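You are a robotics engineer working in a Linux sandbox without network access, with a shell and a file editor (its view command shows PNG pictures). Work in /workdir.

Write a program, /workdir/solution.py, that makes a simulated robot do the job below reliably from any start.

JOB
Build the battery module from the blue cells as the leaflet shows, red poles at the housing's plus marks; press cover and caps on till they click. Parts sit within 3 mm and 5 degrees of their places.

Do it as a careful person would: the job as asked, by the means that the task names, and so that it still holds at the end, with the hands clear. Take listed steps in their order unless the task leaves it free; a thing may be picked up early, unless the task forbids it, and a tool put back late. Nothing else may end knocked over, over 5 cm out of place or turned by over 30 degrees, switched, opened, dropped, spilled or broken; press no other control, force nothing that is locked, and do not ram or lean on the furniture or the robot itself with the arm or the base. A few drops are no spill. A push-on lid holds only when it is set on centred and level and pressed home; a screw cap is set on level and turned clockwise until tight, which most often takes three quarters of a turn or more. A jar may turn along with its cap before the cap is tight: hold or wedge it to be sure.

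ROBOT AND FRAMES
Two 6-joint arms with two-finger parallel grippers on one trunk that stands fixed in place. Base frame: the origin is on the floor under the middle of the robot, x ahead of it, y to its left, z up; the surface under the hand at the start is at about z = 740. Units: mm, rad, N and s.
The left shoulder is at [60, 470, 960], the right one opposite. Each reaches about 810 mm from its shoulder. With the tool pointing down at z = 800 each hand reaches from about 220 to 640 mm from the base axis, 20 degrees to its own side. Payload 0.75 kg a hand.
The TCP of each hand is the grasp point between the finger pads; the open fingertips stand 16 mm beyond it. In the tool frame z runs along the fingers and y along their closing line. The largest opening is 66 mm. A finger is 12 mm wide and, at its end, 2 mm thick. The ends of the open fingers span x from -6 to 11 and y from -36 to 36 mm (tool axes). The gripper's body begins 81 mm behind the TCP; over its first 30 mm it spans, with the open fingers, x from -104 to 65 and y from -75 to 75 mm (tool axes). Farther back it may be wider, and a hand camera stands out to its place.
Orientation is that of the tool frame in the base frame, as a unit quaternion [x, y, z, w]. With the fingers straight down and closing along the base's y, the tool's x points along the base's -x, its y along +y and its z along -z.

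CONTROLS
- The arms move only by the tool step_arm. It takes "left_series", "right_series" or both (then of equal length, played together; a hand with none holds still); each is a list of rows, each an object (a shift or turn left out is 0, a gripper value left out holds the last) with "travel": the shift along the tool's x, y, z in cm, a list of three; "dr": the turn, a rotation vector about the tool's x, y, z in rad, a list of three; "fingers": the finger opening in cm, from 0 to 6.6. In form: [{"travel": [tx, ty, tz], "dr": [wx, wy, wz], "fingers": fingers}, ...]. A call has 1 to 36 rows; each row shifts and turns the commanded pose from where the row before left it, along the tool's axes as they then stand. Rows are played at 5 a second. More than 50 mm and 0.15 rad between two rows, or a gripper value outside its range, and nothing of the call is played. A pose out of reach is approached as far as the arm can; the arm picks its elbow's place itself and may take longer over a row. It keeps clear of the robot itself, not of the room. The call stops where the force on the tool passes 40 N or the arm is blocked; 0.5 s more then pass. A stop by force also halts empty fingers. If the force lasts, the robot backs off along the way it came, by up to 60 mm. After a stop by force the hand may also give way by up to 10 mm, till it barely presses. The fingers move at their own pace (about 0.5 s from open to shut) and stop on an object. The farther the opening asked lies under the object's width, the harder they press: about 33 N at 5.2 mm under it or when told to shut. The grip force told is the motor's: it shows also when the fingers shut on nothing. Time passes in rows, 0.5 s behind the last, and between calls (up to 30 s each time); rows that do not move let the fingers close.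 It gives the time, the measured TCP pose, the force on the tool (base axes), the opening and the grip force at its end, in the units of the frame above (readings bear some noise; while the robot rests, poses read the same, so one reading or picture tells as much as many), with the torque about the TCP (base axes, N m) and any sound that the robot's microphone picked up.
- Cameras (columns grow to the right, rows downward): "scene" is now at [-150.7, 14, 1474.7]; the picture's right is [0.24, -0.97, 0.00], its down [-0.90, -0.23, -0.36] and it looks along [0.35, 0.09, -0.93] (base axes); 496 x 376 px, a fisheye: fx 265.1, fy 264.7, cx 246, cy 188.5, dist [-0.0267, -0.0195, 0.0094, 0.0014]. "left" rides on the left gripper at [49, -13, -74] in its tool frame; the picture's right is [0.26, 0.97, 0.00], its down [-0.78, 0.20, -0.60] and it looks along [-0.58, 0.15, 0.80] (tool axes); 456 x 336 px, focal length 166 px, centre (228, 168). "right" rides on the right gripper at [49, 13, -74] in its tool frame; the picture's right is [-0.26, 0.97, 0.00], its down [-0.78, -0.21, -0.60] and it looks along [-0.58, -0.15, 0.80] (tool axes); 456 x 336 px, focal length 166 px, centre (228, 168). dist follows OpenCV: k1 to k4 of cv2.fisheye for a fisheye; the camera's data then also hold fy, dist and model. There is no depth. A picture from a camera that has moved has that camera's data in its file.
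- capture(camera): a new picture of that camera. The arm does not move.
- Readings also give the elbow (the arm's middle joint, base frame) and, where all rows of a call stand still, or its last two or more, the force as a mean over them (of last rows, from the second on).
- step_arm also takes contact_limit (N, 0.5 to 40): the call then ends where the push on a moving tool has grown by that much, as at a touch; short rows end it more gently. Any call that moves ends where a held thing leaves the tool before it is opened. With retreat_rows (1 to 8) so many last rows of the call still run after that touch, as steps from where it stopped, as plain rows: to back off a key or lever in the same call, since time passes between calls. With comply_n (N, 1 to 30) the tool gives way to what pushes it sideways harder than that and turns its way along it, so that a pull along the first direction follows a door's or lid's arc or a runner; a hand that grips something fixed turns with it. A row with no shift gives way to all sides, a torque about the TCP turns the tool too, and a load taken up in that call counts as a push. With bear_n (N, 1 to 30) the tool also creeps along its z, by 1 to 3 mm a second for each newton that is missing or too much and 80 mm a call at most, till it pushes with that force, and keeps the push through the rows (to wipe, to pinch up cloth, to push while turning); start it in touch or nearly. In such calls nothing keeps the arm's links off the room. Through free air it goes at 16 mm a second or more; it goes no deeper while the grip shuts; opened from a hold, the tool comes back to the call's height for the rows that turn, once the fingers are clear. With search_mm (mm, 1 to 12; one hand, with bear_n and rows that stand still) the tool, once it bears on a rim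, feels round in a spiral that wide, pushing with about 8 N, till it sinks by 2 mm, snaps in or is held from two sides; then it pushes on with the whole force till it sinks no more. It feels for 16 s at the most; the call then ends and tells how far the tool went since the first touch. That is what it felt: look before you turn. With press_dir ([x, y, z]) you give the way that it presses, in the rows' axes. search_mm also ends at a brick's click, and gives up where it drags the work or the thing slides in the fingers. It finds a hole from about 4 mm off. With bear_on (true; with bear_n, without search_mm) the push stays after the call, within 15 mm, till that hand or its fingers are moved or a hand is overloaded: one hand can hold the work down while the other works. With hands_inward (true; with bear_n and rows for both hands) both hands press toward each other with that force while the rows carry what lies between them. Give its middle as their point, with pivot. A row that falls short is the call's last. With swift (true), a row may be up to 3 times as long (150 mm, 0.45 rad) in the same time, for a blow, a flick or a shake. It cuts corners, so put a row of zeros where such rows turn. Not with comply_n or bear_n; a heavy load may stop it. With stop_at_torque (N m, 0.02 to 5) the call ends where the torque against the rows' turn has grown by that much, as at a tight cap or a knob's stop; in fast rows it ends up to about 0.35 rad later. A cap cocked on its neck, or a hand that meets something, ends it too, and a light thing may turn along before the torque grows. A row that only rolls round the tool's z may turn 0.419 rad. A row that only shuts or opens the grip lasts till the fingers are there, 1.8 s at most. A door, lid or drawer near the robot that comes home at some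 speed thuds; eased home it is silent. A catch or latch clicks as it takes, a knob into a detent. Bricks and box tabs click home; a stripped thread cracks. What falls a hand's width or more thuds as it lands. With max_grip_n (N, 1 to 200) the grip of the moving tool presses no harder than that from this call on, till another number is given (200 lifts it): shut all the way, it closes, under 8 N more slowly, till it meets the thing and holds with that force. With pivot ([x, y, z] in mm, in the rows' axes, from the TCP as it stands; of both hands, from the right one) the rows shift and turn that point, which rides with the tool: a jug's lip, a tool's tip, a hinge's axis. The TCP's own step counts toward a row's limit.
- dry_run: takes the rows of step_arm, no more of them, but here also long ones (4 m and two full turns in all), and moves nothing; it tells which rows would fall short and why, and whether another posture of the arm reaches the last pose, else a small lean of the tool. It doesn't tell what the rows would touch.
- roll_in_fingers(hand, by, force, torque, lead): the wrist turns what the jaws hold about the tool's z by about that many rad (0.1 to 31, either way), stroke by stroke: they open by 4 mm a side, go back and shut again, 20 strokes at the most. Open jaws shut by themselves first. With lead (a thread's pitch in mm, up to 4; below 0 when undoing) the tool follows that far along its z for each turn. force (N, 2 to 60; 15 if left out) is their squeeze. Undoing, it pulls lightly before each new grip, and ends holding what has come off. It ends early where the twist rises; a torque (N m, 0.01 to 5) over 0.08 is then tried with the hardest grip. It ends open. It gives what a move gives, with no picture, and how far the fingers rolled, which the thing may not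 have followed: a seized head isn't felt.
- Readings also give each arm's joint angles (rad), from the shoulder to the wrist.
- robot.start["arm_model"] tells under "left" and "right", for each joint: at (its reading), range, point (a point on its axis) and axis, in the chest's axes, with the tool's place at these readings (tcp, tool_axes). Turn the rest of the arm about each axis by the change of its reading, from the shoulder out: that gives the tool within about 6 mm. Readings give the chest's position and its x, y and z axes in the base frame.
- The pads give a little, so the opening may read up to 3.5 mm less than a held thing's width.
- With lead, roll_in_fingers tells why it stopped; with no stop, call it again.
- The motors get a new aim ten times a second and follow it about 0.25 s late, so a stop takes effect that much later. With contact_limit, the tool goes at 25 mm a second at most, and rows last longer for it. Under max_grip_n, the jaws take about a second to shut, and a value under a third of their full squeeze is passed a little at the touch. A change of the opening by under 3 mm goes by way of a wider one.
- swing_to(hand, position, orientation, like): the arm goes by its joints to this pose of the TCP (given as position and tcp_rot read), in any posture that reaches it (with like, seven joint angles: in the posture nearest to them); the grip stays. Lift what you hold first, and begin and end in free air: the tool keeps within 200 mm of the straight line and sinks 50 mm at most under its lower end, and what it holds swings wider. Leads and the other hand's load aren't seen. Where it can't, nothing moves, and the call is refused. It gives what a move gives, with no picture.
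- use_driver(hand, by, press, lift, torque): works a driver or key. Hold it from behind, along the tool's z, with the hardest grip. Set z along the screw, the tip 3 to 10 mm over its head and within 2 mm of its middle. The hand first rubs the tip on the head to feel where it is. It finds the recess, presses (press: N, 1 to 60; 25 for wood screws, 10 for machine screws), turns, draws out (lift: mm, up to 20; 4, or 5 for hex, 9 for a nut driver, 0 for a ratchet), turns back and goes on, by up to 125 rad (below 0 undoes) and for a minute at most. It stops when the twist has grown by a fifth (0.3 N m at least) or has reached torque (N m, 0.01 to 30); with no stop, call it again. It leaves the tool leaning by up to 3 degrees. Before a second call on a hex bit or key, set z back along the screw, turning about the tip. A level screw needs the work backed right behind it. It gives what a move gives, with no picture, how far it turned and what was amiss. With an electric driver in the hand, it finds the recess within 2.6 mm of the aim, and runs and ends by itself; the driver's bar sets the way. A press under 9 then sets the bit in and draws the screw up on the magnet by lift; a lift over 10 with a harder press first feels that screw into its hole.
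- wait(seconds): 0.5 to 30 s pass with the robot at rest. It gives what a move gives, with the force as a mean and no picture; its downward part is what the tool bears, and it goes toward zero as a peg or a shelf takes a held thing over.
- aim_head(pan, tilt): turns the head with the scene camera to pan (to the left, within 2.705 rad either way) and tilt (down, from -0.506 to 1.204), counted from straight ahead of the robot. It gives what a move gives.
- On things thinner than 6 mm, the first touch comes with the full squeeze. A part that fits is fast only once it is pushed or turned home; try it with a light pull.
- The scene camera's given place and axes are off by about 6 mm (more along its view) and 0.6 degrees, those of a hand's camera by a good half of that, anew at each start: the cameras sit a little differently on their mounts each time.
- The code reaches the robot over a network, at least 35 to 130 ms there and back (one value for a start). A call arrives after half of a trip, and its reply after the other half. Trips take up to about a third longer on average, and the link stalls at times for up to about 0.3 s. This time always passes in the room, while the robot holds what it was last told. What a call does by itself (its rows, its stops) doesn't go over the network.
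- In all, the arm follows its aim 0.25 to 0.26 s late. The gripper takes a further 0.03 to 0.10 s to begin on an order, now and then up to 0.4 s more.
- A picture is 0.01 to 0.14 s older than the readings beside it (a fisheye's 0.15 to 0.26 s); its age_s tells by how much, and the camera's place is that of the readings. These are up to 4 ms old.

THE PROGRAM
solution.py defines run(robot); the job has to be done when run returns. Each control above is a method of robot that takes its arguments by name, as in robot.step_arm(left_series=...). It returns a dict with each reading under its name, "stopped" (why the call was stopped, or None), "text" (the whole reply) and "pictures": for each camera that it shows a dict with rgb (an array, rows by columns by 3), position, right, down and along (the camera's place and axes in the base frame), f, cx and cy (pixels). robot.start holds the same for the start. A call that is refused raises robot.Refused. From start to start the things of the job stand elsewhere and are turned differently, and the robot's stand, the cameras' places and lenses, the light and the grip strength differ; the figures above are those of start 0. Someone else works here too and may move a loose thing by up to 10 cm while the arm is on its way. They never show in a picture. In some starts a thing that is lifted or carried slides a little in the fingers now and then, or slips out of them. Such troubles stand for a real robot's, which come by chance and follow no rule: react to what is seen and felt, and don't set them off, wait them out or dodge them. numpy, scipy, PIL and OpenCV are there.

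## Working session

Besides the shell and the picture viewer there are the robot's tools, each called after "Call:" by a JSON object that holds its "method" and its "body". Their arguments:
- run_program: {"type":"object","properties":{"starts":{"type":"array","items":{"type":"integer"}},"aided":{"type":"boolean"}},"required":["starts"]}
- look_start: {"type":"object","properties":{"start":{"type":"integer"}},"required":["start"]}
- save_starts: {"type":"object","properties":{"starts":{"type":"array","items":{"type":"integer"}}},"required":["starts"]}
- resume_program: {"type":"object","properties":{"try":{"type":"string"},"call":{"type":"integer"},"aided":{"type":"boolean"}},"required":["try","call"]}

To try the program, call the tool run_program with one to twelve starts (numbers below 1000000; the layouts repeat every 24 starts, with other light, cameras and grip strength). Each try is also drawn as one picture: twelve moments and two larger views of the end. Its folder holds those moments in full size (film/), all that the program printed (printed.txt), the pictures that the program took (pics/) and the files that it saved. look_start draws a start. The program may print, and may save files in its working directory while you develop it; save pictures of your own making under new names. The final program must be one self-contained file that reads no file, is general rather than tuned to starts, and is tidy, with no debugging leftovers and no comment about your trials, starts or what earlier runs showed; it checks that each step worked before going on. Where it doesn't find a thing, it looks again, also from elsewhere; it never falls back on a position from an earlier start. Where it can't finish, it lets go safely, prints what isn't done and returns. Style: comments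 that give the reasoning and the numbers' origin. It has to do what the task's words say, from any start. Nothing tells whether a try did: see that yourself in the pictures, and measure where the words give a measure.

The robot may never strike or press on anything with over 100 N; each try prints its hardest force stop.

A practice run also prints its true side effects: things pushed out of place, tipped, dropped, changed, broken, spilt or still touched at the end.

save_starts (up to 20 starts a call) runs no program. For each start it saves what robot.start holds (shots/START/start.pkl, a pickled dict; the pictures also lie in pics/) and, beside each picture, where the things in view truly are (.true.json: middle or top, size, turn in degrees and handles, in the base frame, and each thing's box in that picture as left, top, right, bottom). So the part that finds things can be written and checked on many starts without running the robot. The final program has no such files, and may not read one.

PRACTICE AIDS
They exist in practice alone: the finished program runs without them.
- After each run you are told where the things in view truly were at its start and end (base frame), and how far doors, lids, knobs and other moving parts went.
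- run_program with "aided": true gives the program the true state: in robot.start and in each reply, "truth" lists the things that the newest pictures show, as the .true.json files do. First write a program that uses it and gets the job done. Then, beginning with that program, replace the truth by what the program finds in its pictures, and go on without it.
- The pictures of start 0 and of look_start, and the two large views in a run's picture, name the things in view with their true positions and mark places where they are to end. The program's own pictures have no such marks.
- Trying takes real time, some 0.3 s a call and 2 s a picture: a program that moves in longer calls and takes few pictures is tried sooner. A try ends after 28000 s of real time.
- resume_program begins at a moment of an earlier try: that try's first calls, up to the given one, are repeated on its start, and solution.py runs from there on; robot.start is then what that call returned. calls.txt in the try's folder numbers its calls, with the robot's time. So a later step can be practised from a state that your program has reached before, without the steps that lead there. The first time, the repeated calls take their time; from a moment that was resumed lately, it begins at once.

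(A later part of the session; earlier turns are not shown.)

```bash
cd /workdir; cat src/a_geometry.py src/b_shapes.py
```

```text
"""Builds the battery module as its leaflet shows.

Every part is described by a few convex solids. The program finds those solids in the pictures and fits them, together
with the errors of the arms and cameras, in one Kalman filter. A planner picks a grasp that works both where a part lies
and where it belongs, with stops on the mat where no single grasp does. Units: mm, rad, N; poses are 4 x 4 matrices.
"""
from dataclasses import dataclass, field

import cv2
import numpy as np
from scipy.spatial import ConvexHull
from scipy.spatial.transform import Rotation

TABLE = 740.0
SIDES = ("left", "right")
X, Y, Z = np.eye(3)
DEG = np.pi / 180


class Setback(Exception):
    """A step did not work out; the part is looked for again and the step is repeated."""


# ---------------------------------------------------------------------------------------------------------------- poses

def frame(rot=np.eye(3), pos=(0, 0, 0)):
    rot, pos = np.asarray(rot), np.asarray(pos, float)
    pose = np.zeros(np.broadcast_shapes(rot.shape[:-2], pos.shape[:-1]) + (4, 4))
    pose[..., :3, :3], pose[..., :3, 3], pose[..., 3, 3] = rot, pos, 1
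    return pose


def shift(pos):
    return frame(pos=pos)


def turn(axis, angle):
    vectors = np.multiply.outer(angle, axis)
    return frame(Rotation.from_rotvec(vectors.reshape(-1, 3)).as_matrix().reshape(vectors.shape + (3,)))


def inv(pose):
    rot = pose[..., :3, :3].swapaxes(-1, -2)
    return frame(rot, -(rot @ pose[..., :3, 3:])[..., 0])


def apply(pose, points):
    return points @ pose[..., :3, :3].swapaxes(-1, -2) + pose[..., None, :3, 3]


def twist(step):
    """The pose for six numbers: a shift and a rotation vector."""
    step = np.array(step, float)
    return frame(Rotation.from_rotvec(step[..., 3:]).as_matrix(), step[..., :3])


def untwist(pose):
    return np.concatenate([pose[..., :3, 3], Rotation.from_matrix(pose[..., :3, :3]).as_rotvec()], -1)


def adjoint(pose):
    """Carries a small twist from the pose's own axes into those that the pose is given in."""
    rot = pose[:3, :3]
    return np.block([[rot, np.cross(pose[:3, 3], rot.T).T], [np.zeros((3, 3)), rot]])


def spread(mm, degrees):
    """Six standard deviations from one or three for the shift and one or three for the turn."""
    return np.r_[np.ones(3) * mm, np.ones(3) * degrees * DEG]


def unit(vectors):
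    return vectors / (np.linalg.norm(vectors, axis=-1, keepdims=True) + 1e-12)


def grid(*axes):
    return np.stack(np.meshgrid(*axes, indexing="ij"), -1).reshape(-1, len(axes)).astype(float)


def ramp(value, none, full):
    return np.clip((value - none) / (full - none), 0, 1)


def both(value):
    return -value, value


# ------------------------------------------------------------------------------------------------------- arm kinematics
# Lengths and joint ranges are those of robot.start["arm_model"]. The left arm's three roll joints count the other way
# round; the program flips them when it reads them, so that one set of formulas serves both arms.

SHOULDER = {"left": np.array([60.0, 470, 960]), "right": np.array([60.0, -470, 960])}
UPPER_ARM = np.array([59.5, 0, 300])
FOREARM = 300.0
HAND = 199.75
LINKS = (np.zeros(3), np.zeros(3), UPPER_ARM, FOREARM * Z, np.zeros(3), np.zeros(3))
AXES = (Z, Y, Y, Z, Y, Z)
DOWN = turn(Y, np.pi)


def read_joints(reply, side):
    sense = -1 if side == "left" else 1
    return np.delete(reply[side + "_joint angles"], 2) * np.array([sense, 1, 1, sense, 1, sense])


def chain(joints):
    """The frames of the six joints and of the tool, seen from the shoulder."""
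    frames = [np.eye(4)]
    for link, axis, angle in zip(LINKS, AXES, np.moveaxis(joints, -1, 0)):
        frames.append(frames[-1] @ shift(link) @ turn(axis, angle))
    return frames[1:] + [frames[-1] @ shift(HAND * Z)]


def jacobian(joints):
    """The tool's twist, in its own axes, for a turn of each joint."""
    *frames, tool = chain(joints)
    return np.array([adjoint(inv(tool) @ joint)[:, 3:] @ axis for joint, axis in zip(frames, AXES)]).T


def solve_joints(tool):
    """Joint angles for tool poses seen from the shoulder: elbow up, wrist bent downward.

    A pose out of reach gives a straight elbow, which strain() rules out.
    """
    wrist = tool[..., :3, 3] - HAND * tool[..., :3, 2]
    upper, kink = np.linalg.norm(UPPER_ARM), np.arctan2(UPPER_ARM[0], UPPER_ARM[2])
    bend = np.arccos(np.clip(((wrist ** 2).sum(-1) - upper ** 2 - FOREARM ** 2) / (2 * upper * FOREARM), -1, 1))
    swing = np.arctan2(wrist[..., 1], wrist[..., 0])
    lean = (np.arctan2(np.hypot(wrist[..., 0], wrist[..., 1]), wrist[..., 2])
            - np.arctan2(FOREARM * np.sin(bend), upper + FOREARM * np.cos(bend)))
    rest = turn(Y, -lean - bend) @ turn(Z, -swing) @ tool
    return np.stack([swing, lean - kink, bend + kink, np.arctan2(rest[..., 1, 2], rest[..., 0, 2]),
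                     np.arccos(np.clip(rest[..., 2, 2], -1, 1)), np.arctan2(rest[..., 2, 1], -rest[..., 2, 0])], -1)


def strain(joints):
    """0 for an easy posture, 1 at the border of the usable ones.

    The borders are the joints' ranges, and a nearly straight elbow or wrist, where the arm follows its rows badly.
    """
    low = np.array([-2.0, -1.7, 0.5, -2.95, 0.25, -2.95])
    high = np.array([2.0, 1.19, 2.9, 2.95, 2.13, 2.95])
    margin = np.array([0.2, 0.1, 0.45, 0.3, 0.35, 0.2])
    return np.maximum(1 - np.minimum(joints - low, high - joints) / margin, 0).max(-1)


# --------------------------------------------------------------------------------------------------------------- shapes

UNKNOWN, MAT, BLUE, RED, BLACK, GREY, WHITE, COPPER, YELLOW, PRINT, FINGER, HOLE = range(12)


def disc(x, y, radius, heights, corners=12):
    """A prism that stands in for a cylinder; its corners lie as far outside the circle as its sides lie inside."""
    angles = np.arange(corners) * 2 * np.pi / corners
    radius = radius * 2 / (1 + np.cos(np.pi / corners))
    return np.array([(x + radius * np.cos(a), y + radius * np.sin(a), z) for z in heights for a in angles])


class Shape:
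    """Convex solids, each given by its corners and its paint. Solids painted HOLE are cut out of the first one."""

    def __init__(self, solids):
        self.solids = [corners for corners, _ in solids]
        self.paints = np.array([paint for _, paint in solids])
        edges, planes, triangles = [], [], []
        for corners in self.solids:
            hull = ConvexHull(corners)
            normals = hull.equations[:, :3]
            for face, (triangle, neighbours) in enumerate(zip(hull.simplices, hull.neighbors)):
                triangles.append((corners[triangle], normals[face]))
                edges += [corners[np.delete(triangle, k)] for k, other in enumerate(neighbours)
                          if other > face and normals[face] @ normals[other] < 0.9995]
            planes.append(hull.equations[np.unique(hull.equations.round(4), axis=0, return_index=True)[1]])
        self.edges = np.array(edges)
        self.planes = np.array([np.resize(p, (max(map(len, planes)), 4)) for p in planes], np.float32)
        self.centres = np.array([(c.min(0) + c.max(0)) / 2 for c in self.solids])
        self.radii = np.array([np.linalg.norm(c - m, axis=1).max() for c, m in zip(self.solids, self.centres)])
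        self.corners = np.vstack(self.solids)
        self.middle = (self.corners.min(0) + self.corners.max(0)) / 2
        self.radius = np.linalg.norm(self.corners - self.middle, axis=1).max()
        self.strew_spots(*map(np.array, zip(*triangles)))

    def strew_spots(self, triangles, normals, count=400):
        """Spots spread evenly over the outer surface, each with its normal and paint."""
        sides = triangles[:, 1:] - triangles[:, :1]
        areas = np.linalg.norm(np.cross(sides[:, 0], sides[:, 1]), axis=1) / 2
        index = np.arange(count)
        face = np.searchsorted(np.cumsum(areas), (index + 0.5) / count * areas.sum())
        weights = np.outer(index, (0.7549, 0.5698)) % 1        # a low-discrepancy sequence leaves no clumps
        weights = np.where(weights.sum(1, keepdims=True) > 1, 1 - weights, weights)
        spots, normals = triangles[face, 0] + np.einsum("nk,nkc->nc", weights, sides[face]), normals[face]
        depth, paint = np.array([[part[0] for part in self.cast(spot + 2 * self.radius * normal, -normal[None])[:2]]
                                 for spot, normal in zip(spots, normals)]).T
        outer = np.abs(depth - 2 * self.radius) < 0.05
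        self.spots, self.normals, self.spot_paints = spots[outer], normals[outer], paint[outer].astype(int)
        self.spot_area = areas.sum() / count

    def cast(self, eye, rays):
        """Distance, paint and normal where each unit ray from the eye meets the shape."""
        depth, paint, normal = np.full(len(rays), np.inf), np.zeros(len(rays), int), np.zeros((len(rays), 3))
        towards = self.centres - eye
        along = rays @ towards.T
        ray, solid = np.nonzero((along ** 2 > (towards ** 2).sum(1) - self.radii ** 2) & (along > -self.radii))
        planes, each = self.planes[solid], np.arange(len(ray))
        slope = (planes[..., :3] @ rays[ray, :, None].astype(np.float32))[..., 0]
        slope[np.abs(slope) < 1e-9] = 1e-9
        meet = -(self.planes @ np.append(eye, 1).astype(np.float32))[solid] / slope
        way_in, way_out = np.where(slope < 0, meet, -np.inf).argmax(1), np.where(slope > 0, meet, np.inf).argmin(1)
        enter, leave, facing = meet[each, way_in], meet[each, way_out], planes[each, way_in, :3]
        hit = (enter < leave) & (enter > 0)
        bore = hit & (self.paints[solid] == HOLE)
        if bore.any():
            through = np.full(len(rays), -1)
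            through[ray[bore]] = each[bore]
            hole = through[ray]
            cut = (solid == 0) & (hole >= 0) & (enter >= enter[hole]) & (enter < leave[hole])
            enter[cut], facing[cut] = leave[hole[cut]], -planes[hole[cut], way_out[hole[cut]], :3]
            hit &= (enter < leave) & ~bore
        order = each[hit][np.argsort(-enter[hit])]      # the nearest solid is written last
        depth[ray[order]], paint[ray[order]], normal[ray[order]] = enter[order], self.paints[solid[order]], facing[order]
        return depth, paint, normal


def cast(scene, rays):
    """Like Shape.cast, for a list of (shape, pose seen from the camera)."""
    depth, paint, normal = np.full(len(rays), np.inf), np.zeros(len(rays), int), np.zeros((len(rays), 3))
    for shape, pose in scene:
        middle = pose[:3, :3] @ shape.middle + pose[:3, 3]
        clear = middle @ middle - shape.radius ** 2
        near = np.flatnonzero(rays @ middle > (np.sqrt(clear) if clear > 0 else -np.inf))
        if len(near):
            distance, colour, facing = shape.cast(inv(pose)[:3, 3], rays[near] @ pose[:3, :3])
            front = distance < depth[near]
            near = near[front]
            depth[near], paint[near], normal[near] = distance[front], colour[front], facing[front] @ pose[:3, :3].T
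    return depth, paint, normal


# All sizes below were measured on close-up pictures. A part's origin is the middle of its underside; built in, its x
# runs along the row of cells from the plus end to the minus end, and its -y faces the marks on the housing's front.

PITCH = 30.0
SLOTS = (np.arange(6) - 2.5) * PITCH
POLE = 16.0             # the two rows of studs lie this far from the middle line
END_STUD = 105.0
FLOOR = 4.0             # of the housing
CELL_HEIGHT = 90.0


def cell_solids():
    solids = [(grid(both(12.45), both(28), (0, 89.7)), BLUE),
              (grid(both(8.4), (-28.1, -27), (67.5, 85.6)), RED),
              (grid((12, 12.55), both(22.2), (34, 64.7)), GREY)]
    for sign, pad, collar in ((-1, RED, GREY), (1, BLACK, COPPER)):
        solids += [(grid(both(12.1), (sign * 4.2, sign * 27.9), (89.5, 90.2)), pad),
                   (disc(0, sign * POLE, 5.6, (90, 94.7)), collar), (disc(0, sign * POLE, 2.4, (94, 101), 8), GREY)]
    return solids


def housing_solids():
    solids = [(grid(both(90), both(32), (0, FLOOR)), BLACK), (grid(both(140), both(54.5), (-6, 0)), GREY)]
    for sign in both(1):
        solids += [(grid(both(118.5), (sign * 30, sign * 32.2), (0, 49)), BLACK),
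                   (grid((sign * 90, sign * 118.5), both(29.9), (0, 94)), GREY),
                   (grid((sign * 118, sign * 132), both(24.6), (0, 16.5)), YELLOW)]
        solids += [(grid((sign * 94, sign * 118), (y * 33, y * 46.3), (0, 17)), YELLOW) for y in both(1)]
    solids += [(grid((x - 0.55, x + 0.55), both(31), (0, 48.8)), BLACK) for x in SLOTS[1:] - PITCH / 2]
    solids += [(disc(x, 30, 12.3, (-32.3, -31))[:, [0, 2, 1]], GREY if slot % 2 else RED)
               for slot, x in enumerate(SLOTS)]
    return solids


def carrier_solids():
    solids = [(grid(both(118.8), both(29.2), (0, 3.8)), WHITE)]
    solids += [(disc(x, y, 6.7, (-0.01, 3.81)), HOLE) for x in SLOTS for y in both(POLE)]
    for sign, mark in ((-1, RED), (1, BLACK)):
        solids += [(disc(sign * END_STUD, 14, 10.6, (3.5, 3.9)), mark),
                   (disc(sign * END_STUD, -POLE, 6.8, (3.5, 4.6)), GREY),
                   (disc(sign * END_STUD, -POLE, 2.4, (4, 18), 8), GREY),
                   (disc(sign * 75, 0, 2.2, (3.5, 9), 8), WHITE)]
    return solids


def strap_solids(paint):
    return [(grid(both(22.4), both(6.4), (0, 2)), paint), (grid(both(4.3), both(6.4), (1.9, 10.2)), paint),
            *[(disc(x, 0, 3.3, (-0.01, 2.01)), HOLE) for x in both(PITCH / 2)]]


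def cover_solids():
    solids = [(grid(both(83.1), both(29.1), (13.5, 16)), COPPER)]
    for sign in both(1):
        warning = [(sign * x, sign * y, z) for x, y in ((22.7, -18), (57.3, -18), (40, 13.2)) for z in (15, 16.1)]
        solids += [(grid(both(83.1), (sign * 26.6, sign * 29.1), (0, 13.6)), COPPER), (np.array(warning), YELLOW)]
    return solids


def cap_solids(paint):
    return [(disc(0, 0, 7.75, (0, 19.6), 16), paint)]


def tray_solids():
    solids = [(grid(both(114.4), both(114.4), (0, 6)), GREY)]
    for x, y, sign in grid((-85, 0, 85), both(70), both(1)):
        solids += [(grid((x + sign * 14, x + sign * 17), (y - 33, y + 33), (5, 25.7)), GREY),
                   (grid((x - 17, x + 17), (y + sign * 30, y + sign * 33), (5, 25.7)), GREY)]
    return solids


def rack_solids():
    return [(grid(both(90), (36.5, 40.4), (0, 3.5)), GREY),
            *[(grid((x - 4.8, x + 4.8), both(40), (0, 11.5)), GREY) for x in both(90)]]


def leaflet_solids():
    return [(np.array([(x, y, z) for x in both(210) for y, z in ((-94, 0), (12, 263), (96, 0))], float), PRINT)]


def finger_solids(sign):
    """One finger as its camera sees it, in the tool's axes with the jaws shut; the second solid is a generous mask."""
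    blade = [(8.5, 0.1, 16.3), (8.5, 0.6, 16.3), (-1.5, 0.1, 16.3), (-1.5, 0.6, 16.3), (-27.5, 7.2, -56),
             (20, 7.2, -56), (17.7, 22.5, -31), (-19, 22.5, -31), (20, 22.5, -56), (-27, 22.5, -56)]
    root = [(x, y, z) for x in (-27, 22) for y, z in ((10, -28), (30, -31), (50, -44), (70, -62), (5, -66))]
    return [(np.array(corners, float) * (1, sign, 1), FINGER) for corners in (blade, root)]


FINGERS = [Shape(finger_solids(sign)) for sign in both(1)]


@dataclass(eq=False)
class Kind:
    name: str
    shape: Shape
    paint: int                                      # what it mostly looks like
    rests: list = field(default_factory=lambda: [np.eye(4)])       # the ways it can lie, the usual ones first
    usual: int = 1                                  # how many of these are usual
    count: int = 1

    def resting(self, rest, place, yaw):
        """Poses of the part lying that way with its middle over the given places."""
        low = apply(rest, self.shape.corners)[:, 2].min()
        middle = rest[:3, :3] @ self.shape.middle
        return shift(place) @ turn(Z, yaw) @ shift((-middle[0], -middle[1], -low)) @ rest


def tipped(axis, *degrees):
    return [turn(axis, angle * DEG) for angle in degrees]


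HOUSING = Kind("housing", Shape(housing_solids()), BLACK)
TRAY = Kind("tray", Shape(tray_solids()), GREY)
RACK = Kind("rack", Shape(rack_solids()), GREY)
LEAFLET = Kind("leaflet", Shape(leaflet_solids()), PRINT)
CELL = Kind("cell", Shape(cell_solids()), BLUE, tipped(Y, 0, 90, -90, 45, -45) + tipped(X, 90, -90), 5, 6)
CARRIER = Kind("carrier", Shape(carrier_solids()), WHITE)
COVER = Kind("cover", Shape(cover_solids()), COPPER, tipped(X, 0, 180))
STRAP_RESTS = tipped(X, 0, 90) + tipped(Y, 156)     # on its back a strap rests on the hump and one end
COPPER_STRAP = Kind("copper strap", Shape(strap_solids(COPPER)), COPPER, STRAP_RESTS, 1, 5)
SILVER_STRAP = Kind("silver strap", Shape(strap_solids(GREY)), GREY, STRAP_RESTS, 1, 2)
RED_CAP = Kind("red cap", Shape(cap_solids(RED)), RED, tipped(X, 0, 90))
BLACK_CAP = Kind("black cap", Shape(cap_solids(BLACK)), BLACK, tipped(X, 0, 90))
FIXTURES = (HOUSING, TRAY, RACK, LEAFLET)
PARTS = (CELL, CARRIER, COVER, COPPER_STRAP, RED_CAP, SILVER_STRAP, BLACK_CAP)
SMALL = (COPPER_STRAP, SILVER_STRAP, RED_CAP, BLACK_CAP)
```

```bash
cd /workdir; cat src/c_pictures.py
```

```text
# ------------------------------------------------------------------------------------------------------------- pictures

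class Palette:
    """Tells for one camera how well each pixel fits each paint, from 0 to 255.

    Colours are log(r/g) and log(b/g), which shading leaves alone. The mat serves as the reference for the camera's
    colour cast and exposure. The hues and limits were read off pictures of the parts.
    """
    MAT_COLOUR = np.array([-0.32, -0.12], np.float32)

    def __init__(self):
        self.mat, self.level = self.MAT_COLOUR, np.log(130)

    def follow_mat(self, colours, levels):
        """Moves the reference to the nearest cluster of colours; it stays where the picture shows little mat."""
        last = self.mat
        for width in (0.1, 0.1, 0.08, 0.06, 0.05, 0.04, 0.04):
            weights = np.exp(-0.5 * ((colours - self.mat) ** 2).sum(1) / width ** 2)
            self.mat = (weights @ colours + 50 * last) / (weights.sum() + 50)
        if (weights > 0.2).sum() > 200:
            self.level = np.median(levels[weights > 0.2])

    def fits(self, rgb):
        logs = np.log(cv2.GaussianBlur(rgb.astype(np.float32), (0, 0), 0.6) + 10)
        colour, level = logs[..., ::2] - logs[..., 1:2], logs.mean(2)
        greenish = ((level > 4) & (colour[..., 0] < self.mat[0] + 0.17))[::3, ::3]
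        self.follow_mat(colour[::3, ::3][greenish], level[::3, ::3][greenish])
        colour, level = colour - self.mat + self.MAT_COLOUR, level - self.level
        vivid, hue = np.hypot(colour[..., 0], colour[..., 1]), np.degrees(np.arctan2(colour[..., 1], colour[..., 0]))

        def near(middle, width):
            return ramp(np.abs((hue - middle + 180) % 360 - 180), width + 8, width - 8)

        fits = np.zeros((HOLE,) + level.shape, np.float32)
        fits[MAT] = near(-160, 28) * ramp(vivid, 0.155, 0.26) * ramp(level, -0.95, -0.6)
        fits[BLUE] = near(128, 36) * ramp(vivid, 0.18, 0.38)
        fits[RED] = near(5, 25) * ramp(vivid, 0.1, 0.3)
        fits[COPPER] = near(-45, 28) * ramp(vivid, 0.05, 0.2)
        fits[YELLOW] = near(-82, 22) * ramp(vivid, 0.15, 0.4)
        plain = np.maximum(ramp(vivid, 0.32, 0.18), near(-160, 50)) * (1 - fits[MAT])
        fits[BLACK] = fits[FINGER] = plain * (0.3 + 0.7 * ramp(level, 0, -0.4))          # glare lightens black
        fits[GREY] = np.maximum(plain * ramp(level, -0.9, -0.45), 0.3 * fits[MAT])       # metal mirrors the mat
        fits[WHITE] = plain * ramp(level, -0.15, 0.2)
        fits[COPPER] = np.maximum(fits[COPPER], 0.6 * plain * ramp(level, 0.35, 0.55))   # glints are white
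        fits[PRINT], fits[UNKNOWN] = 1 - fits[MAT], 0.8
        return (fits * 255).astype(np.uint8)


class Picture:
    def __init__(self, camera, data, palette, reply):
        self.camera, self.rgb = camera, data["rgb"]
        self.size = np.array(self.rgb.shape[1::-1])
        self.focal = np.array([data["f"], data.get("fy", data["f"])], np.float32)
        self.centre = np.array([data["cx"], data["cy"]], np.float32) - 0.5
        self.bend = np.r_[data["dist"][::-1], 1].astype(np.float32) if data.get("model") == "fisheye" else None
        axes = np.array([data["right"], data["down"], data["along"]]).T
        self.pose = self.told = frame(Rotation.from_matrix(axes).as_matrix(), data["position"])
        self.fits = palette.fits(self.rgb)
        if camera in SIDES:
            self.joints, self.gap = read_joints(reply, camera), reply[camera + "_finger_gap"]

    def project(self, points):
        """Pixels for points in the camera's axes."""
        if self.bend is None:
            return points[..., :2] / np.maximum(points[..., 2:], 1) * self.focal + self.centre
        aside = np.hypot(points[..., :1], points[..., 1:2]) + 1e-6
        angle = np.arctan2(aside, points[..., 2:])
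        return points[..., :2] / aside * angle * np.polyval(self.bend, angle ** 2) * self.focal + self.centre

    def rays(self, pixels):
        flat = (pixels - self.centre) / self.focal
        if self.bend is None:
            return unit(np.c_[flat, np.ones(len(flat))])
        angle = radius = np.linalg.norm(flat, axis=1, keepdims=True) + 1e-9
        for _ in range(6):
            angle = radius / np.polyval(self.bend, angle ** 2)
        return np.c_[flat / radius * np.sin(angle), np.cos(angle)]

    def inside(self, pixels, border=0):
        return ((pixels >= border) & (pixels <= self.size - 1 - border)).all(-1)

    def fit(self, paints, pixels):
        column, row = np.moveaxis(np.clip(pixels + 0.5, 0, self.size - 1).astype(int), -1, 0)
        return self.fits[paints, row, column] / 255

    def outline(self, scene, index):
        """Points on the visible edges of one shape of the scene, about 3 px apart, with the paints on both sides."""
        shape, pose = scene[index]
        ends = apply(pose, shape.edges.reshape(-1, 3)).reshape(-1, 2, 3)
        ends = ends[(ends[..., 2] > 10).all(1)]
        lengths = np.linalg.norm(np.diff(self.project(ends), axis=1)[:, 0], axis=1)
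        total = np.round(np.cumsum(np.minimum(lengths / 3, 60))).astype(int)
        counts = np.diff(total, prepend=0)
        edge = np.repeat(np.arange(len(ends)), counts)
        share = (np.arange(len(edge)) - (total - counts)[edge] + 0.5) / counts[edge]
        run = ends[edge, 1] - ends[edge, 0]
        points = ends[edge, 0] + share[:, None] * run
        seen = self.inside(self.project(points), 4)
        seen[seen] = cast(scene, unit(points[seen]))[0] > np.linalg.norm(points[seen], axis=1) - 0.3
        points, run = points[seen], run[seen]
        pixels = self.project(points)
        across = unit(self.project(points + 1e-3 * run) - pixels)[:, ::-1] * (-1, 1)
        # An edge can be measured only where no other one runs within 1.8 px of it.
        probes = pixels + np.multiply.outer((-1.8, -0.3, 0.3, 1.8), across)
        _, paint, normal = cast(scene, self.rays(probes.reshape(-1, 2)))
        paint, normal = paint.reshape(4, -1), normal.reshape(4, -1, 3)
        flat = (normal[1:] * normal[:-1]).sum(2)
        crease = (flat[0] > 0.9) & (flat[1] < 0.7) & (flat[2] > 0.9)
        keep = (paint[0] == paint[1]) & (paint[2] == paint[3]) & ((paint[1] != paint[2]) | crease)
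        if shape not in FINGERS:
            keep &= (paint != FINGER).all(0)
        return apply(inv(pose), points[keep]), across[keep], paint[1:3, keep]

    def find_edges(self, pixels, across, paints, reach):
        """How far across each expected edge the picture's own edge lies, and how much that can be trusted."""
        steps = np.arange(-reach - 2, reach + 2.1, 0.5)
        line = pixels[:, None] + steps[:, None] * across[:, None]
        beside = (across[:, None, ::-1] * (1, -1))
        colours = sum(cv2.remap(self.rgb, (line + k * beside).astype(np.float32), None, cv2.INTER_LINEAR,
                                borderMode=cv2.BORDER_REPLICATE).astype(np.float32) for k in (-1, 0, 1))
        colours = 16 * np.sqrt(colours / 3 + 6)         # the root evens out the grain between dark and bright
        slope = np.linalg.norm(colours[:, 3:] - colours[:, :-3], axis=2)
        before, here, after = slope[:, :-2], slope[:, 1:-1], slope[:, 2:]
        places = steps[1:-4] + 0.75
        sides = [0.15 + self.fit(paint[:, None], pixels[:, None] + (places + out)[:, None] * across[:, None])
                 for paint, out in zip(paints, both(2))]
        match = np.minimum(sides[0] * sides[1], 1) * ((here >= after) & (here > before))
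        best = np.arange(len(pixels)), (np.sqrt(here) * match * np.exp(-0.5 * (places / reach) ** 2)).argmax(1)
        peak = 0.25 * (before - after)[best] / np.minimum((before - 2 * here + after)[best], -1e-6)
        return places[best[1]] + np.clip(peak, -0.5, 0.5), ramp(here[best], 6, 31) * match[best]

    def edge_equations(self, pose, outline, reach):
        """Normal equations for the twist that brings an outline onto the picture's edges, and the share that matches."""
        points, across, paints = outline
        seen = apply(pose, points)
        pixels = self.project(seen)
        offset, trust = self.find_edges(pixels, across, paints, reach)
        pull = np.stack([((self.project(seen + 0.1 * axis) - pixels) * across).sum(1) / 0.1
                         for axis in pose[:3, :3].T], 1)
        rows = np.c_[pull, np.cross(points, pull)]
        weights = trust / (1 + (3 * offset / reach) ** 2)
        return rows.T @ (rows * weights[:, None]), rows.T @ (weights * offset), np.mean((trust > 0.2) * (abs(offset) < 1))


class Backdrop:
    """A picture with the known things drawn into it, against which guesses at one more thing are scored.

    A guess gains where it covers pixels of its own paint that nothing known accounts for, and loses where it covers
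    pixels of another paint. Pixels hidden behind a known thing count for nothing.
    """

    def __init__(self, picture, scene, around=None):
        self.picture, self.view = picture, inv(picture.pose)
        low, high = np.zeros(2, int), picture.size
        if around is not None:
            middle, radius = around
            pixels = picture.project(apply(self.view, middle + radius * grid(both(1), both(1), both(1))))
            low = np.clip(pixels.min(0), 0, picture.size - 4).astype(int)
            high = np.clip(pixels.max(0), low + 4, picture.size).astype(int)
        self.stride = 1 if np.prod(high - low) < 15000 else 2
        self.low, self.size = low, (high - low) // self.stride * self.stride
        self.rays = picture.rays(grid(*[np.arange(a, a + n, self.stride) + (self.stride - 1) / 2
                                        for a, n in zip(self.low[::-1], self.size[::-1])])[:, ::-1])
        self.fits = picture.fits[:, low[1]:low[1] + self.size[1], low[0]:low[0] + self.size[0]].reshape(HOLE, -1)
        self.coarse_depth, self.coarse_paint = np.full(len(self.rays), np.inf), np.zeros(len(self.rays), np.uint8)
        self.draw(scene)

    def draw(self, scene):
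        def image(values):
            return values.reshape(self.size[::-1] // self.stride).repeat(self.stride, 0).repeat(self.stride, 1)

        def widened(mask):      # known things may be drawn 2 px off
            return cv2.dilate(image(mask).astype(np.uint8), np.ones((5, 5))).ravel()

        depth, paint, _ = cast(scene, self.rays)
        front = depth < self.coarse_depth
        self.coarse_depth[front], self.coarse_paint[front] = depth[front], paint[front]
        self.depth = np.where(widened(self.coarse_paint == FINGER), 0, image(self.coarse_depth).ravel())
        self.known = np.max([self.fits[p] * widened(self.coarse_paint == p) for p in np.unique(self.coarse_paint)], 0)

    def gain(self, points, paints):
        """For points in the camera's axes: what their paints gain there (-1 to 1), and pixels per mm2, 0 if hidden."""
        distance = np.sqrt(np.einsum("...k,...k", points, points))
        pixels = self.picture.project(points) + (0.5 - self.low).astype(np.float32)
        column, row = pixels[..., 0], pixels[..., 1]
        inside = (column >= 0) & (column < self.size[0]) & (row >= 0) & (row < self.size[1]) & (points[..., 2] > 15)
        index = np.where(inside, np.floor(row) * np.float32(self.size[0]) + column, 0).astype(int)
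        index = np.minimum(index, len(self.known) - 1)
        fit = self.fits[paints, index].astype(np.float32)
        gain = (fit - np.maximum(self.known[index], 255 - fit)) / 255
        depth = np.maximum(points[..., 2], 15) if self.picture.bend is None else distance
        return gain, (inside & (distance < self.depth[index] + 4)) * self.picture.focal[0] ** 2 * distance / depth ** 3

    def score(self, shape, poses):
        """The gain and the visible area, both in pixels, for each pose of the shape."""
        poses = (self.view @ poses).astype(np.float32)
        points = apply(poses, shape.spots.astype(np.float32))
        eyes = inv(poses)[:, :3, 3]
        facing = (eyes @ shape.normals.T - (shape.spots * shape.normals).sum(1)).astype(np.float32)
        guess, spot = np.nonzero(facing > 0)
        points = points[guess, spot]
        gain, density = self.gain(points, shape.spot_paints[spot])
        area = density * facing[guess, spot] / np.sqrt(np.einsum("nk,nk->n", points, points)) * shape.spot_area
        return np.array([np.bincount(guess, gain * area, len(poses)), np.bincount(guess, area, len(poses))])


def climb(shape, backdrops, poses, steps, rng, rounds=10):
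    """Random hill climbing from several poses at once, with shrinking steps and ever fewer survivors.

    Steps are taken in the base's axes about the shape's middle. Returns the best pose, its gain and its area.
    """
    def score(guesses):
        return sum(backdrop.score(shape, guesses.reshape(-1, 4, 4)) for backdrop in backdrops)

    brood = 24
    for survivors, scale in zip(np.geomspace(12, 1.5, rounds).astype(int), np.geomspace(1, 0.12, rounds)):
        poses = poses[np.argsort(-score(poses)[0])[:survivors]]
        middles = shift(apply(poses, shape.middle[None])[:, 0])
        tries = rng.normal(size=(len(poses), brood, 6)) * steps * scale
        tries[:, 0] = 0
        guesses = middles[:, None] @ twist(tries.reshape(-1, 6)).reshape(-1, brood, 4, 4) @ (inv(middles) @ poses)[:, None]
        best = np.argsort(-score(guesses)[0].reshape(-1, brood), axis=1)[:, :4, None]
        poses = middles @ twist(np.array([0.45, 0.25, 0.18, 0.12]) @ np.take_along_axis(tries, best, 1)) @ inv(middles) @ poses
    gains, areas = score(poses)
    return poses[gains.argmax()], gains.max(), areas[gains.argmax()]
```

```bash
cd /workdir; cat src/d_world.py
```

```text
# ---------------------------------------------------------------------------------------------------- what is known where

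MOUNTS = {side: shift((48.6, -sign * 12.85, -73.8)) @ turn(Z, sign * 165.165 * DEG) @ turn(Y, 36.63 * DEG)
          @ turn(Z, -np.pi / 2) for side, sign in zip(SIDES, (1, -1))}      # the hand cameras as the task gives them

# An arm's 24 errors: the zero of each joint, the place of its base, a lasting twist of the tool, and a drifting one for
# whatever changes with posture and load. Their sizes were measured by comparing readings with pictures.
DRIFT = spread(0.7, 0.15)
ARM_DOUBT = np.r_[np.array([1.2, 0.6, 0.6, 3, 3, 4]) * DEG, spread((5, 5, 2.5), 0.35), spread((1, 1, 2), 0.35), DRIFT]
CAMERA_DOUBT = {"left": ARM_DOUBT, "right": ARM_DOUBT, "scene": spread((5, 5, 9), 0.6)}
CAMERA_SLOTS = {"left": np.arange(24), "right": np.arange(24, 48), "scene": np.arange(48, 54)}
MOST_THINGS = 24


@dataclass(eq=False)
class Thing:
    kind: Kind
    pose: np.ndarray            # in the base frame; while held, in the tool's
    slots: np.ndarray           # its rows in the filter
    hand: str = None
    built_in: bool = False

    @property
    def middle(self):
        return apply(self.pose, self.kind.shape.middle[None])[0]


class Relief:
    """The height of everything on the table, on a 1 mm grid."""
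    CORNER, SIZE = np.array([100, -800]), np.array([900, 1600])
    RADII = np.array([0, 2, 4, 8, 16, 32], np.uint8)

    def __init__(self, things):
        self.heights = np.zeros(self.SIZE, np.uint8)
        for thing in things:
            shape = thing.kind.shape
            for corners, planes in zip(shape.solids, shape.planes):
                self.add_solid(apply(thing.pose, corners), planes @ inv(thing.pose))
        self.widened = None

    def add_solid(self, corners, planes):
        low = np.clip(np.floor(corners[:, :2].min(0)).astype(int) - self.CORNER, 0, self.SIZE - 1)
        high = np.clip(np.ceil(corners[:, :2].max(0)).astype(int) - self.CORNER + 1, low + 1, self.SIZE)
        patch = self.heights[low[0]:high[0], low[1]:high[1]]
        mask = np.zeros_like(patch)
        outline = cv2.convexHull(np.round(corners[:, :2] - self.CORNER - low)[:, ::-1].astype(np.int32))
        cv2.fillConvexPoly(mask, outline, 1)
        x, y = np.ogrid[low[0]:high[0], low[1]:high[1]]
        top = np.full(patch.shape, corners[:, 2].max())
        for a, b, c, d in planes[planes[:, 2] > 0.25]:
            top = np.minimum(top, -(a * (x + self.CORNER[0]) + b * (y + self.CORNER[1]) + d) / c)
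        np.maximum(patch, np.clip(top - TABLE + 0.5, 0, 255).astype(np.uint8) * mask, out=patch)

    def cells(self, points):
        index = np.clip(points[..., :2] + (0.5 - self.CORNER), 0, self.SIZE - 1).astype(int)
        return index[..., 0], index[..., 1]

    def height(self, points):
        return TABLE + self.heights[self.cells(points)]

    def around(self, points):
        """The greatest height within each of RADII."""
        if self.widened is None:
            self.widened = np.stack([cv2.dilate(self.heights, cv2.getStructuringElement(
                cv2.MORPH_ELLIPSE if radius < 10 else cv2.MORPH_RECT, (2 * radius + 1,) * 2))
                for radius in self.RADII.tolist()], -1)
        return self.widened[self.cells(points)]

    def clearance(self, points):
        """About how far each point is from anything, up to 32 mm; below 0 inside."""
        above = (points[..., 2:] - TABLE).astype(np.float32) - self.around(points)
        return np.minimum(above, self.RADII).max(-1)


class World:
    """The things on the table and the errors of arms and cameras, with their joint covariance."""

    def __init__(self):
        self.things, self.mat = [], None
        self.mounts = dict(MOUNTS)
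        self.errors = {camera: np.zeros(len(slots)) for camera, slots in CAMERA_SLOTS.items()}
        self.seen_at = {side: np.zeros(6) for side in SIDES}
        self.covariance = np.zeros((54 + 6 * MOST_THINGS,) * 2)
        self.rng = np.random.default_rng(0)
        self.doubt_cameras()

    # ---- bookkeeping

    def reset(self, slots, doubt):
        self.covariance[slots], self.covariance[:, slots] = 0, 0
        self.covariance[slots, slots] = doubt ** 2

    def doubt_cameras(self):
        for camera, slots in CAMERA_SLOTS.items():
            self.reset(slots, CAMERA_DOUBT[camera])

    def doubt(self, thing, doubt, afresh=True):
        """Sets or widens the uncertainty of a thing; doubt is about its middle, in the axes its pose is given in."""
        if afresh:
            self.reset(thing.slots, np.zeros(6))
        carry = adjoint(inv(thing.pose) @ shift(thing.middle)) * doubt
        self.covariance[np.ix_(thing.slots, thing.slots)] += carry @ carry.T

    def doubt_loose(self, thing):
        """The uncertainty of a thing just found. One that lies flat on the mat has its height and tilt from the mat."""
        flat = (thing.kind in FIXTURES or thing.kind not in (CELL, CARRIER) and thing.pose[2, 2] > 0.99999
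                and abs(thing.pose[2, 3] - TABLE) < 0.1)
        self.doubt(thing, spread((6, 6, 0.2), (0.1, 0.1, 6)) if flat else spread(4, 5))

    def add(self, kind, pose):
        taken = {thing.slots[0] for thing in self.things}
        first = next(slot for slot in range(54, len(self.covariance), 6) if slot not in taken)
        thing = Thing(kind, pose, np.arange(first, first + 6))
        self.things.append(thing)
        self.doubt_loose(thing)
        return thing

    def all_of(self, kind):
        return [thing for thing in self.things if thing.kind is kind]

    def relief(self, *without):
        return Relief([thing for thing in self.things if not thing.hand and thing not in without])

    # ---- the arms as they truly are

    def ends(self, side):
        errors = self.errors[side]
        return shift(SHOULDER[side]) @ twist(errors[6:12]), twist(errors[12:18] + errors[18:])

    def tool(self, side, joints):
        base, tip = self.ends(side)
        return base @ chain(joints + self.errors[side][:6])[-1] @ tip

    def joints(self, side, tool):
        """What the joints have to read for the tool truly to be at these poses."""
        base, tip = self.ends(side)
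        joints = solve_joints(inv(base) @ tool @ inv(tip)) - self.errors[side][:6]
        return (joints + np.pi) % (2 * np.pi) - np.pi

    def place_camera(self, picture):
        """Updates the picture's pose. Returns how its errors move the camera, as twists in the camera's axes."""
        side = picture.camera
        if side == "scene":
            picture.pose = picture.told @ twist(self.errors[side])
            return np.eye(6)
        tool = self.tool(side, picture.joints)
        picture.pose = tool @ self.mounts[side]
        return adjoint(inv(self.mounts[side])) @ np.c_[
            jacobian(picture.joints + self.errors[side][:6]), adjoint(inv(tool) @ self.ends(side)[0]), np.eye(6), np.eye(6)]

    # ---- fitting to pictures

    def seen_from(self, picture, thing):
        return inv(self.mounts[thing.hand] if thing.hand else picture.pose) @ thing.pose

    def scene(self, picture, things=None):
        """The things, the mat and the camera's own fingers, posed as the camera sees them."""
        scene = [(thing.kind.shape, self.seen_from(picture, thing))
                 for thing in (self.things if things is None else things)]
        scene.append((self.mat, inv(picture.pose)))
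        return scene + (self.fingers(picture) if picture.camera in SIDES else [])

    def fingers(self, picture):
        return [(shape, inv(self.mounts[picture.camera]) @ shift(sign * picture.gap / 2 * Y))
                for shape, sign in zip(FINGERS, both(1))]

    def backdrop(self, picture, without=None, around=None):
        return Backdrop(picture, self.scene(picture, [thing for thing in self.things if thing is not without]), around)

    def fit_mount(self, pictures):
        """Finds where a hand camera sits from the outline of its fingers: a grid search, then an edge fit."""
        mount = self.mounts[pictures[0].camera] = self.mounts[pictures[0].camera].copy()

        def blades():
            for picture in pictures:
                scene = self.fingers(picture)
                for index, (_, pose) in enumerate(scene):
                    points, across, paints = picture.outline(scene, index)
                    tip = (paints[0] != paints[1]) & (points[:, 2] > -15)
                    yield picture, pose, (points[tip], across[tip], paints[:, tip])

        offsets, contrast = grid(np.arange(-9, 10), np.arange(-9, 10), np.arange(-12, 13, 2)), 0
        for picture, pose, (points, across, paints) in blades():
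            light = cv2.GaussianBlur(np.log(picture.rgb.max(2) + np.float32(20)), (0, 0), 1.2)
            outward = 1.5 * across * np.where(paints[0] == FINGER, 1, -1)[:, None]
            pixels = picture.project(apply(pose, points) - (offsets @ mount[:3, :3])[:, None])
            outer, inner = (cv2.remap(light, (pixels + step).astype(np.float32), None, cv2.INTER_LINEAR)
                            for step in (outward, -outward))
            contrast = contrast + np.clip(outer - inner, -0.3, 0.4).sum(1)
        mount[:3, 3] += offsets[contrast.argmax()]
        for reach in (3, 2, 2):
            equations = [picture.edge_equations(pose, outline, reach) for picture, pose, outline in blades()]
            mount[:3, 3] -= np.linalg.solve(sum(e[0] for e in equations)[:3, :3], sum(e[1] for e in equations)[:3])

    def aim_roughly(self, picture, covariance):
        """The twist of the camera, drawn from its covariance, under which the known things' paints fit best."""
        rays = picture.rays(grid(np.arange(1, picture.size[0], 3), np.arange(1, picture.size[1], 3)))
        depth, paint, _ = cast(self.scene(picture), rays)
        paints = paint.reshape(-1, len(range(1, picture.size[1], 3))).astype(np.uint8)
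        fingers = cv2.resize((paints.T == FINGER).astype(np.float32), tuple(picture.size))
        border = cv2.morphologyEx(np.where(np.isin(paints, (UNKNOWN, FINGER)), MAT, paints), cv2.MORPH_GRADIENT,
                                  np.ones((5, 5))).ravel() > 0
        chosen = self.rng.permutation(np.flatnonzero(border & ~np.isin(paint, (UNKNOWN, FINGER))))[:900]
        if len(chosen) < 100:
            return np.zeros(6)
        points, paint = rays[chosen] * depth[chosen, None], paint[chosen]
        best, root = np.zeros((1, 6)), np.linalg.cholesky(covariance)
        for count, scale, blur in ((2500, 1.4, 4), (600, 0.4, 3), (600, 0.25, 2), (400, 0.12, 1), (400, 0.06, 1)):
            soft = np.array([cv2.GaussianBlur(fit * (1 - fingers) + 140 * fingers, (0, 0), blur) for fit in picture.fits])
            steps = np.r_[best, np.resize(best, (count, 6)) + scale * self.rng.normal(size=(count, 6)) @ root.T]
            pixels = picture.project(apply(inv(twist(steps)).astype(np.float32), points.astype(np.float32)))
            column, row = np.moveaxis(np.clip(pixels + 0.5, 0, picture.size - 1).astype(int), -1, 0)
            score = np.where(picture.inside(pixels), soft[paint, row, column], 140).mean(1)
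            best = steps[np.argsort(0.1 * (np.linalg.solve(root, steps.T) ** 2).sum(0) - score)[:12]]
        return best[0]

    def drift(self, picture):
        """The drifting error fades into a new one as the joints move, over about 1 rad."""
        side = picture.camera
        kept = 0.98 * np.exp(-np.linalg.norm(picture.joints - self.seen_at[side]))
        slots, self.seen_at[side] = CAMERA_SLOTS[side][18:], picture.joints
        self.errors[side][18:] *= kept
        self.covariance[slots] *= kept
        self.covariance[:, slots] *= kept
        self.covariance[slots, slots] += (1 - kept ** 2) * DRIFT ** 2

    def observe(self, picture, without=()):
        """One update of the filter: the edges of all known things are drawn onto those of the picture.

        Returns for each thing in view the share of its edges that the picture bears out.
        """
        camera, own = picture.camera, CAMERA_SLOTS[picture.camera]
        if camera in SIDES:
            self.drift(picture)
        things = [thing for thing in self.things if thing not in without]
        errors, poses = self.errors[camera], [thing.pose for thing in things]
        change, prior = np.zeros(len(self.covariance)), self.covariance
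        moves = self.place_camera(picture)
        vague = moves @ prior[np.ix_(own, own)] @ moves.T
        if camera in SIDES and np.sqrt(np.trace(vague[3:, 3:])) > 0.8 * DEG:
            change[own] = prior[np.ix_(own, own)] @ moves.T @ np.linalg.solve(vague, self.aim_roughly(picture, vague))
        # Neighbouring edge points err alike, and the shapes are not exact: no single picture pins a thing down better
        # than to 0.15 mm and 0.15 degrees.
        floor = np.diag(spread(0.15, 0.15) ** -2)
        for turn_number, reach in enumerate((5, 4, 3, 2, 2)):
            self.errors[camera] = errors + change[own]
            for thing, pose in zip(things, poses):
                thing.pose = pose @ twist(change[thing.slots])
            moves = self.place_camera(picture)
            scene = self.scene(picture, things)
            if turn_number in (0, 2):
                outlines = [picture.outline(scene, index) for index in range(len(things))]
            weight, pull, agreement = np.zeros_like(prior), np.zeros_like(change), {}
            for thing, (_, pose), outline in zip(things, scene, outlines):
                if len(outline[0]) < 8:
                    continue
                matrix, vector, agreement[thing] = picture.edge_equations(pose, outline, reach)
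                if reach < 4 and agreement[thing] < 0.25:
                    continue
                soften = floor @ np.linalg.inv(floor + matrix)
                rows = np.zeros((6, len(prior)))
                rows[:, thing.slots] = np.eye(6)
                if not thing.hand:
                    rows[:, own] = -adjoint(inv(pose)) @ moves
                weight += rows.T @ soften @ matrix @ rows
                pull += rows.T @ soften @ vector
            posterior = np.linalg.solve(np.eye(len(prior)) + prior @ weight, prior)
            change = posterior @ (pull + weight @ change)
        self.covariance = (posterior + posterior.T) / 2
        self.errors[camera] = errors
        for name, slots in CAMERA_SLOTS.items():
            self.errors[name] = self.errors[name] + change[slots]
        for thing in self.things:
            thing.pose = (poses[things.index(thing)] if thing in things else thing.pose) @ twist(change[thing.slots])
        self.place_camera(picture)
        return agreement

    # ---- finding things

    def find_mat(self, picture):
        """Outlines the mat in a scene picture and notes where it shows bare."""
        places = grid(np.arange(100, 1000, 4), np.arange(-800, 800, 4), [TABLE])
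        pixels = picture.project(apply(inv(picture.pose), places))
        self.bare = ((picture.fit(MAT, pixels) > 0.5) & picture.inside(pixels)).reshape(225, 400).astype(np.uint8)
        wide = cv2.morphologyEx(self.bare, cv2.MORPH_OPEN, np.ones((5, 5))).ravel() > 0
        if wide.sum() < 5000:
            raise Setback("the mat is not in view")
        outline = cv2.approxPolyDP(cv2.convexHull(places[wide, :2].astype(np.float32)), 8, True)[:, 0]
        self.mat = Shape([(np.array([(x, y, z) for x, y in outline for z in (TABLE - 5, TABLE - 0.3)]), MAT)])

    def on_mat(self, points, border=0):
        sides = self.mat.planes[0][np.abs(self.mat.planes[0][:, 2]) < 0.5]
        return (points[..., :2] @ sides[:, :2].T + sides[:, 3] < -border).all(-1)

    def best_pose(self, kind, backdrops, place, rests, support):
        """Tries a kind of thing near a place, lying in each given way. Returns the pose, its gain and its area."""
        shape, count = kind.shape, 240
        jitter = np.r_[np.ones(2) * (3 + 0.2 * shape.radius), 0]
        found = []
        for rest in rests:
            seeds = kind.resting(rest, (*place[:2], support) + jitter * self.rng.normal(size=(count, 3)),
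                                 np.linspace(0, 2 * np.pi, count))
            found.append(climb(shape, backdrops, seeds, np.r_[0.6 * jitter, 0, 0, 12 * DEG], self.rng,
                               10 if len(rests) == 1 else 6))
        return max(found, key=lambda result: result[1])

    def polish(self, kind, backdrops, pose, gain, area):
        """Lets a part tilt and rise as well, and tries it turned over about each of its axes."""
        shape, middle = kind.shape, shift(kind.shape.middle)
        if kind in (CELL, CARRIER):
            axes = (X, Y, Z) if kind is CELL else (Z,)
            starts = pose @ middle @ np.array([np.eye(4)] + [turn(axis, np.pi) for axis in axes]) @ inv(middle)
            for steps in (spread(5, 9), spread(2.5, 4)):
                pose, gain, area = climb(shape, backdrops, np.repeat(starts, 3, 0), steps, self.rng)
                starts = pose[None]
            return pose, gain, area
        free = climb(shape, backdrops, pose[None].repeat(4, 0), spread(3, 10), self.rng)
        return free if free[1] > gain + 0.25 * area else (pose, gain, area)

    def find(self, kind, backdrops, near=None, unusual=False):
        """Looks in the pictures for one more thing of a kind, and adds it to the world and the backdrops.

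        Places are ranked by how much of the kind's paint all pictures show there; the best few are tried in full.
        """
        relief = self.relief()
        xs, ys = np.arange(180, 860, 4), np.arange(-660, 680, 4)
        if near is not None:
            xs, ys = (np.arange(c - near[1], c + near[1], 3) for c in near[0][:2])
        places = grid(xs, ys, [0])
        support = relief.height(places) if kind in SMALL else np.full(len(places), TABLE)
        size = min(kind.shape.radius / 4, 16) / (xs[1] - xs[0])
        votes = []
        for level in {CELL: (14, 50), HOUSING: (30,)}.get(kind, (np.clip(kind.shape.middle[2], 4, 12),)):
            places[:, 2] = support + level
            gains = weights = 0
            for backdrop in backdrops:
                gain, density = backdrop.gain(apply(backdrop.view, places).astype(np.float32), kind.paint)
                gains, weights = gains + np.maximum(gain, -0.3) * np.sqrt(density), weights + np.sqrt(density)
            vote = (gains / (weights + 0.2)).reshape(len(xs), len(ys))
            # Paint that goes on beyond the size of the part belongs to something else.
            votes.append(cv2.GaussianBlur(vote, (0, 0), size) - cv2.GaussianBlur(vote, (0, 0), 4 * size).clip(0))
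        possible = self.on_mat(places, -10)
        if kind in SMALL:       # the next work station's things begin about 600 mm from the housing
            possible &= np.abs(places[:, 1] - self.all_of(HOUSING)[0].middle[1]) < 560
        votes = np.where(possible, np.max(votes, 0).ravel(), -1)
        best, reach = None, 0.7 * kind.shape.radius + 8
        for _ in range(4):
            place = places[votes.argmax()]
            if votes.max() < -0.12:
                break
            votes[np.linalg.norm(places - place, axis=1) < reach] = -1
            sights = np.array([backdrop.gain(apply(backdrop.view, place + 10 * Z[None]), kind.paint)[1][0]
                               for backdrop in backdrops])
            views = [backdrops[index] for index in np.argsort(-sights)[:6] if sights[index] > 0]
            if not views:
                continue
            floor = relief.height(place + grid(*[(-4, 0, 4)] * 2, [0])).min() if kind in SMALL else TABLE
            found = self.best_pose(kind, views, place, kind.rests if unusual else kind.rests[:kind.usual],
                                   floor + 6 * (kind is HOUSING))
            pose, gain, area = found if kind in FIXTURES else self.polish(kind, views, *found)
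            quality = gain / (area + 30)
            if best is None or quality > best[0]:
                best = quality, pose
            if quality > 0.4:
                break
        if best is None or best[0] < 0.1:
            return None
        thing = self.add(kind, best[1])
        thing.quality = best[0]
        for backdrop in backdrops:
            backdrop.draw([(kind.shape, backdrop.view @ thing.pose)])
        return thing

    def find_station(self, picture):
        """Finds mat and housing in a scene picture, then the fixtures that stand round the housing."""
        self.find_mat(picture)
        backdrop = self.backdrop(picture)
        housing = self.find(HOUSING, [backdrop])
        if not housing:
            raise Setback("the housing is not in view")
        for kind, place, doubt in ((TRAY, (-305, -20), spread((12, 12, 0), (0, 0, 2))),
                                   (RACK, (300, 95), spread((4, 4, 0), (0, 0, 1))),
                                   (LEAFLET, (20, 290), spread((45, 45, 0), (0, 0, 10)))):
            steps = twist(doubt * self.rng.normal(size=(400, 6)))
            seeds = housing.pose @ shift((*place, -6)) @ steps
            thing = self.add(kind, climb(kind.shape, [backdrop], seeds, doubt / 2, self.rng)[0])
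            backdrop.draw([(kind.shape, backdrop.view @ thing.pose)])
        self.observe(picture)

    def find_parts(self, pictures, kinds=PARTS, unusual=False):
        """Looks in the pictures for all parts that are still missing."""
        backdrops = [self.backdrop(picture) for picture in pictures]
        for kind in kinds:
            while len(self.all_of(kind)) < kind.count and self.find(kind, backdrops, unusual=unusual):
                pass

    def take_stock(self, pictures):
        """From a first round of pictures: the cameras' mounts, the arms' errors and the parts."""
        for side in SIDES:
            self.fit_mount([picture for picture in pictures if picture.camera == side][:5])
        for picture in pictures[1:]:
            self.observe(picture)
        for picture in pictures:
            self.place_camera(picture)
        self.find_parts(pictures)
        # The same pictures again, now with the parts in them; what they told before must not count twice.
        self.doubt_cameras()
        for side in SIDES:
            self.covariance[np.ix_(CAMERA_SLOTS[side], CAMERA_SLOTS[side])] /= 9
        for thing in self.things:
            self.doubt_loose(thing)
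        for picture in pictures:
            self.observe(picture)
```

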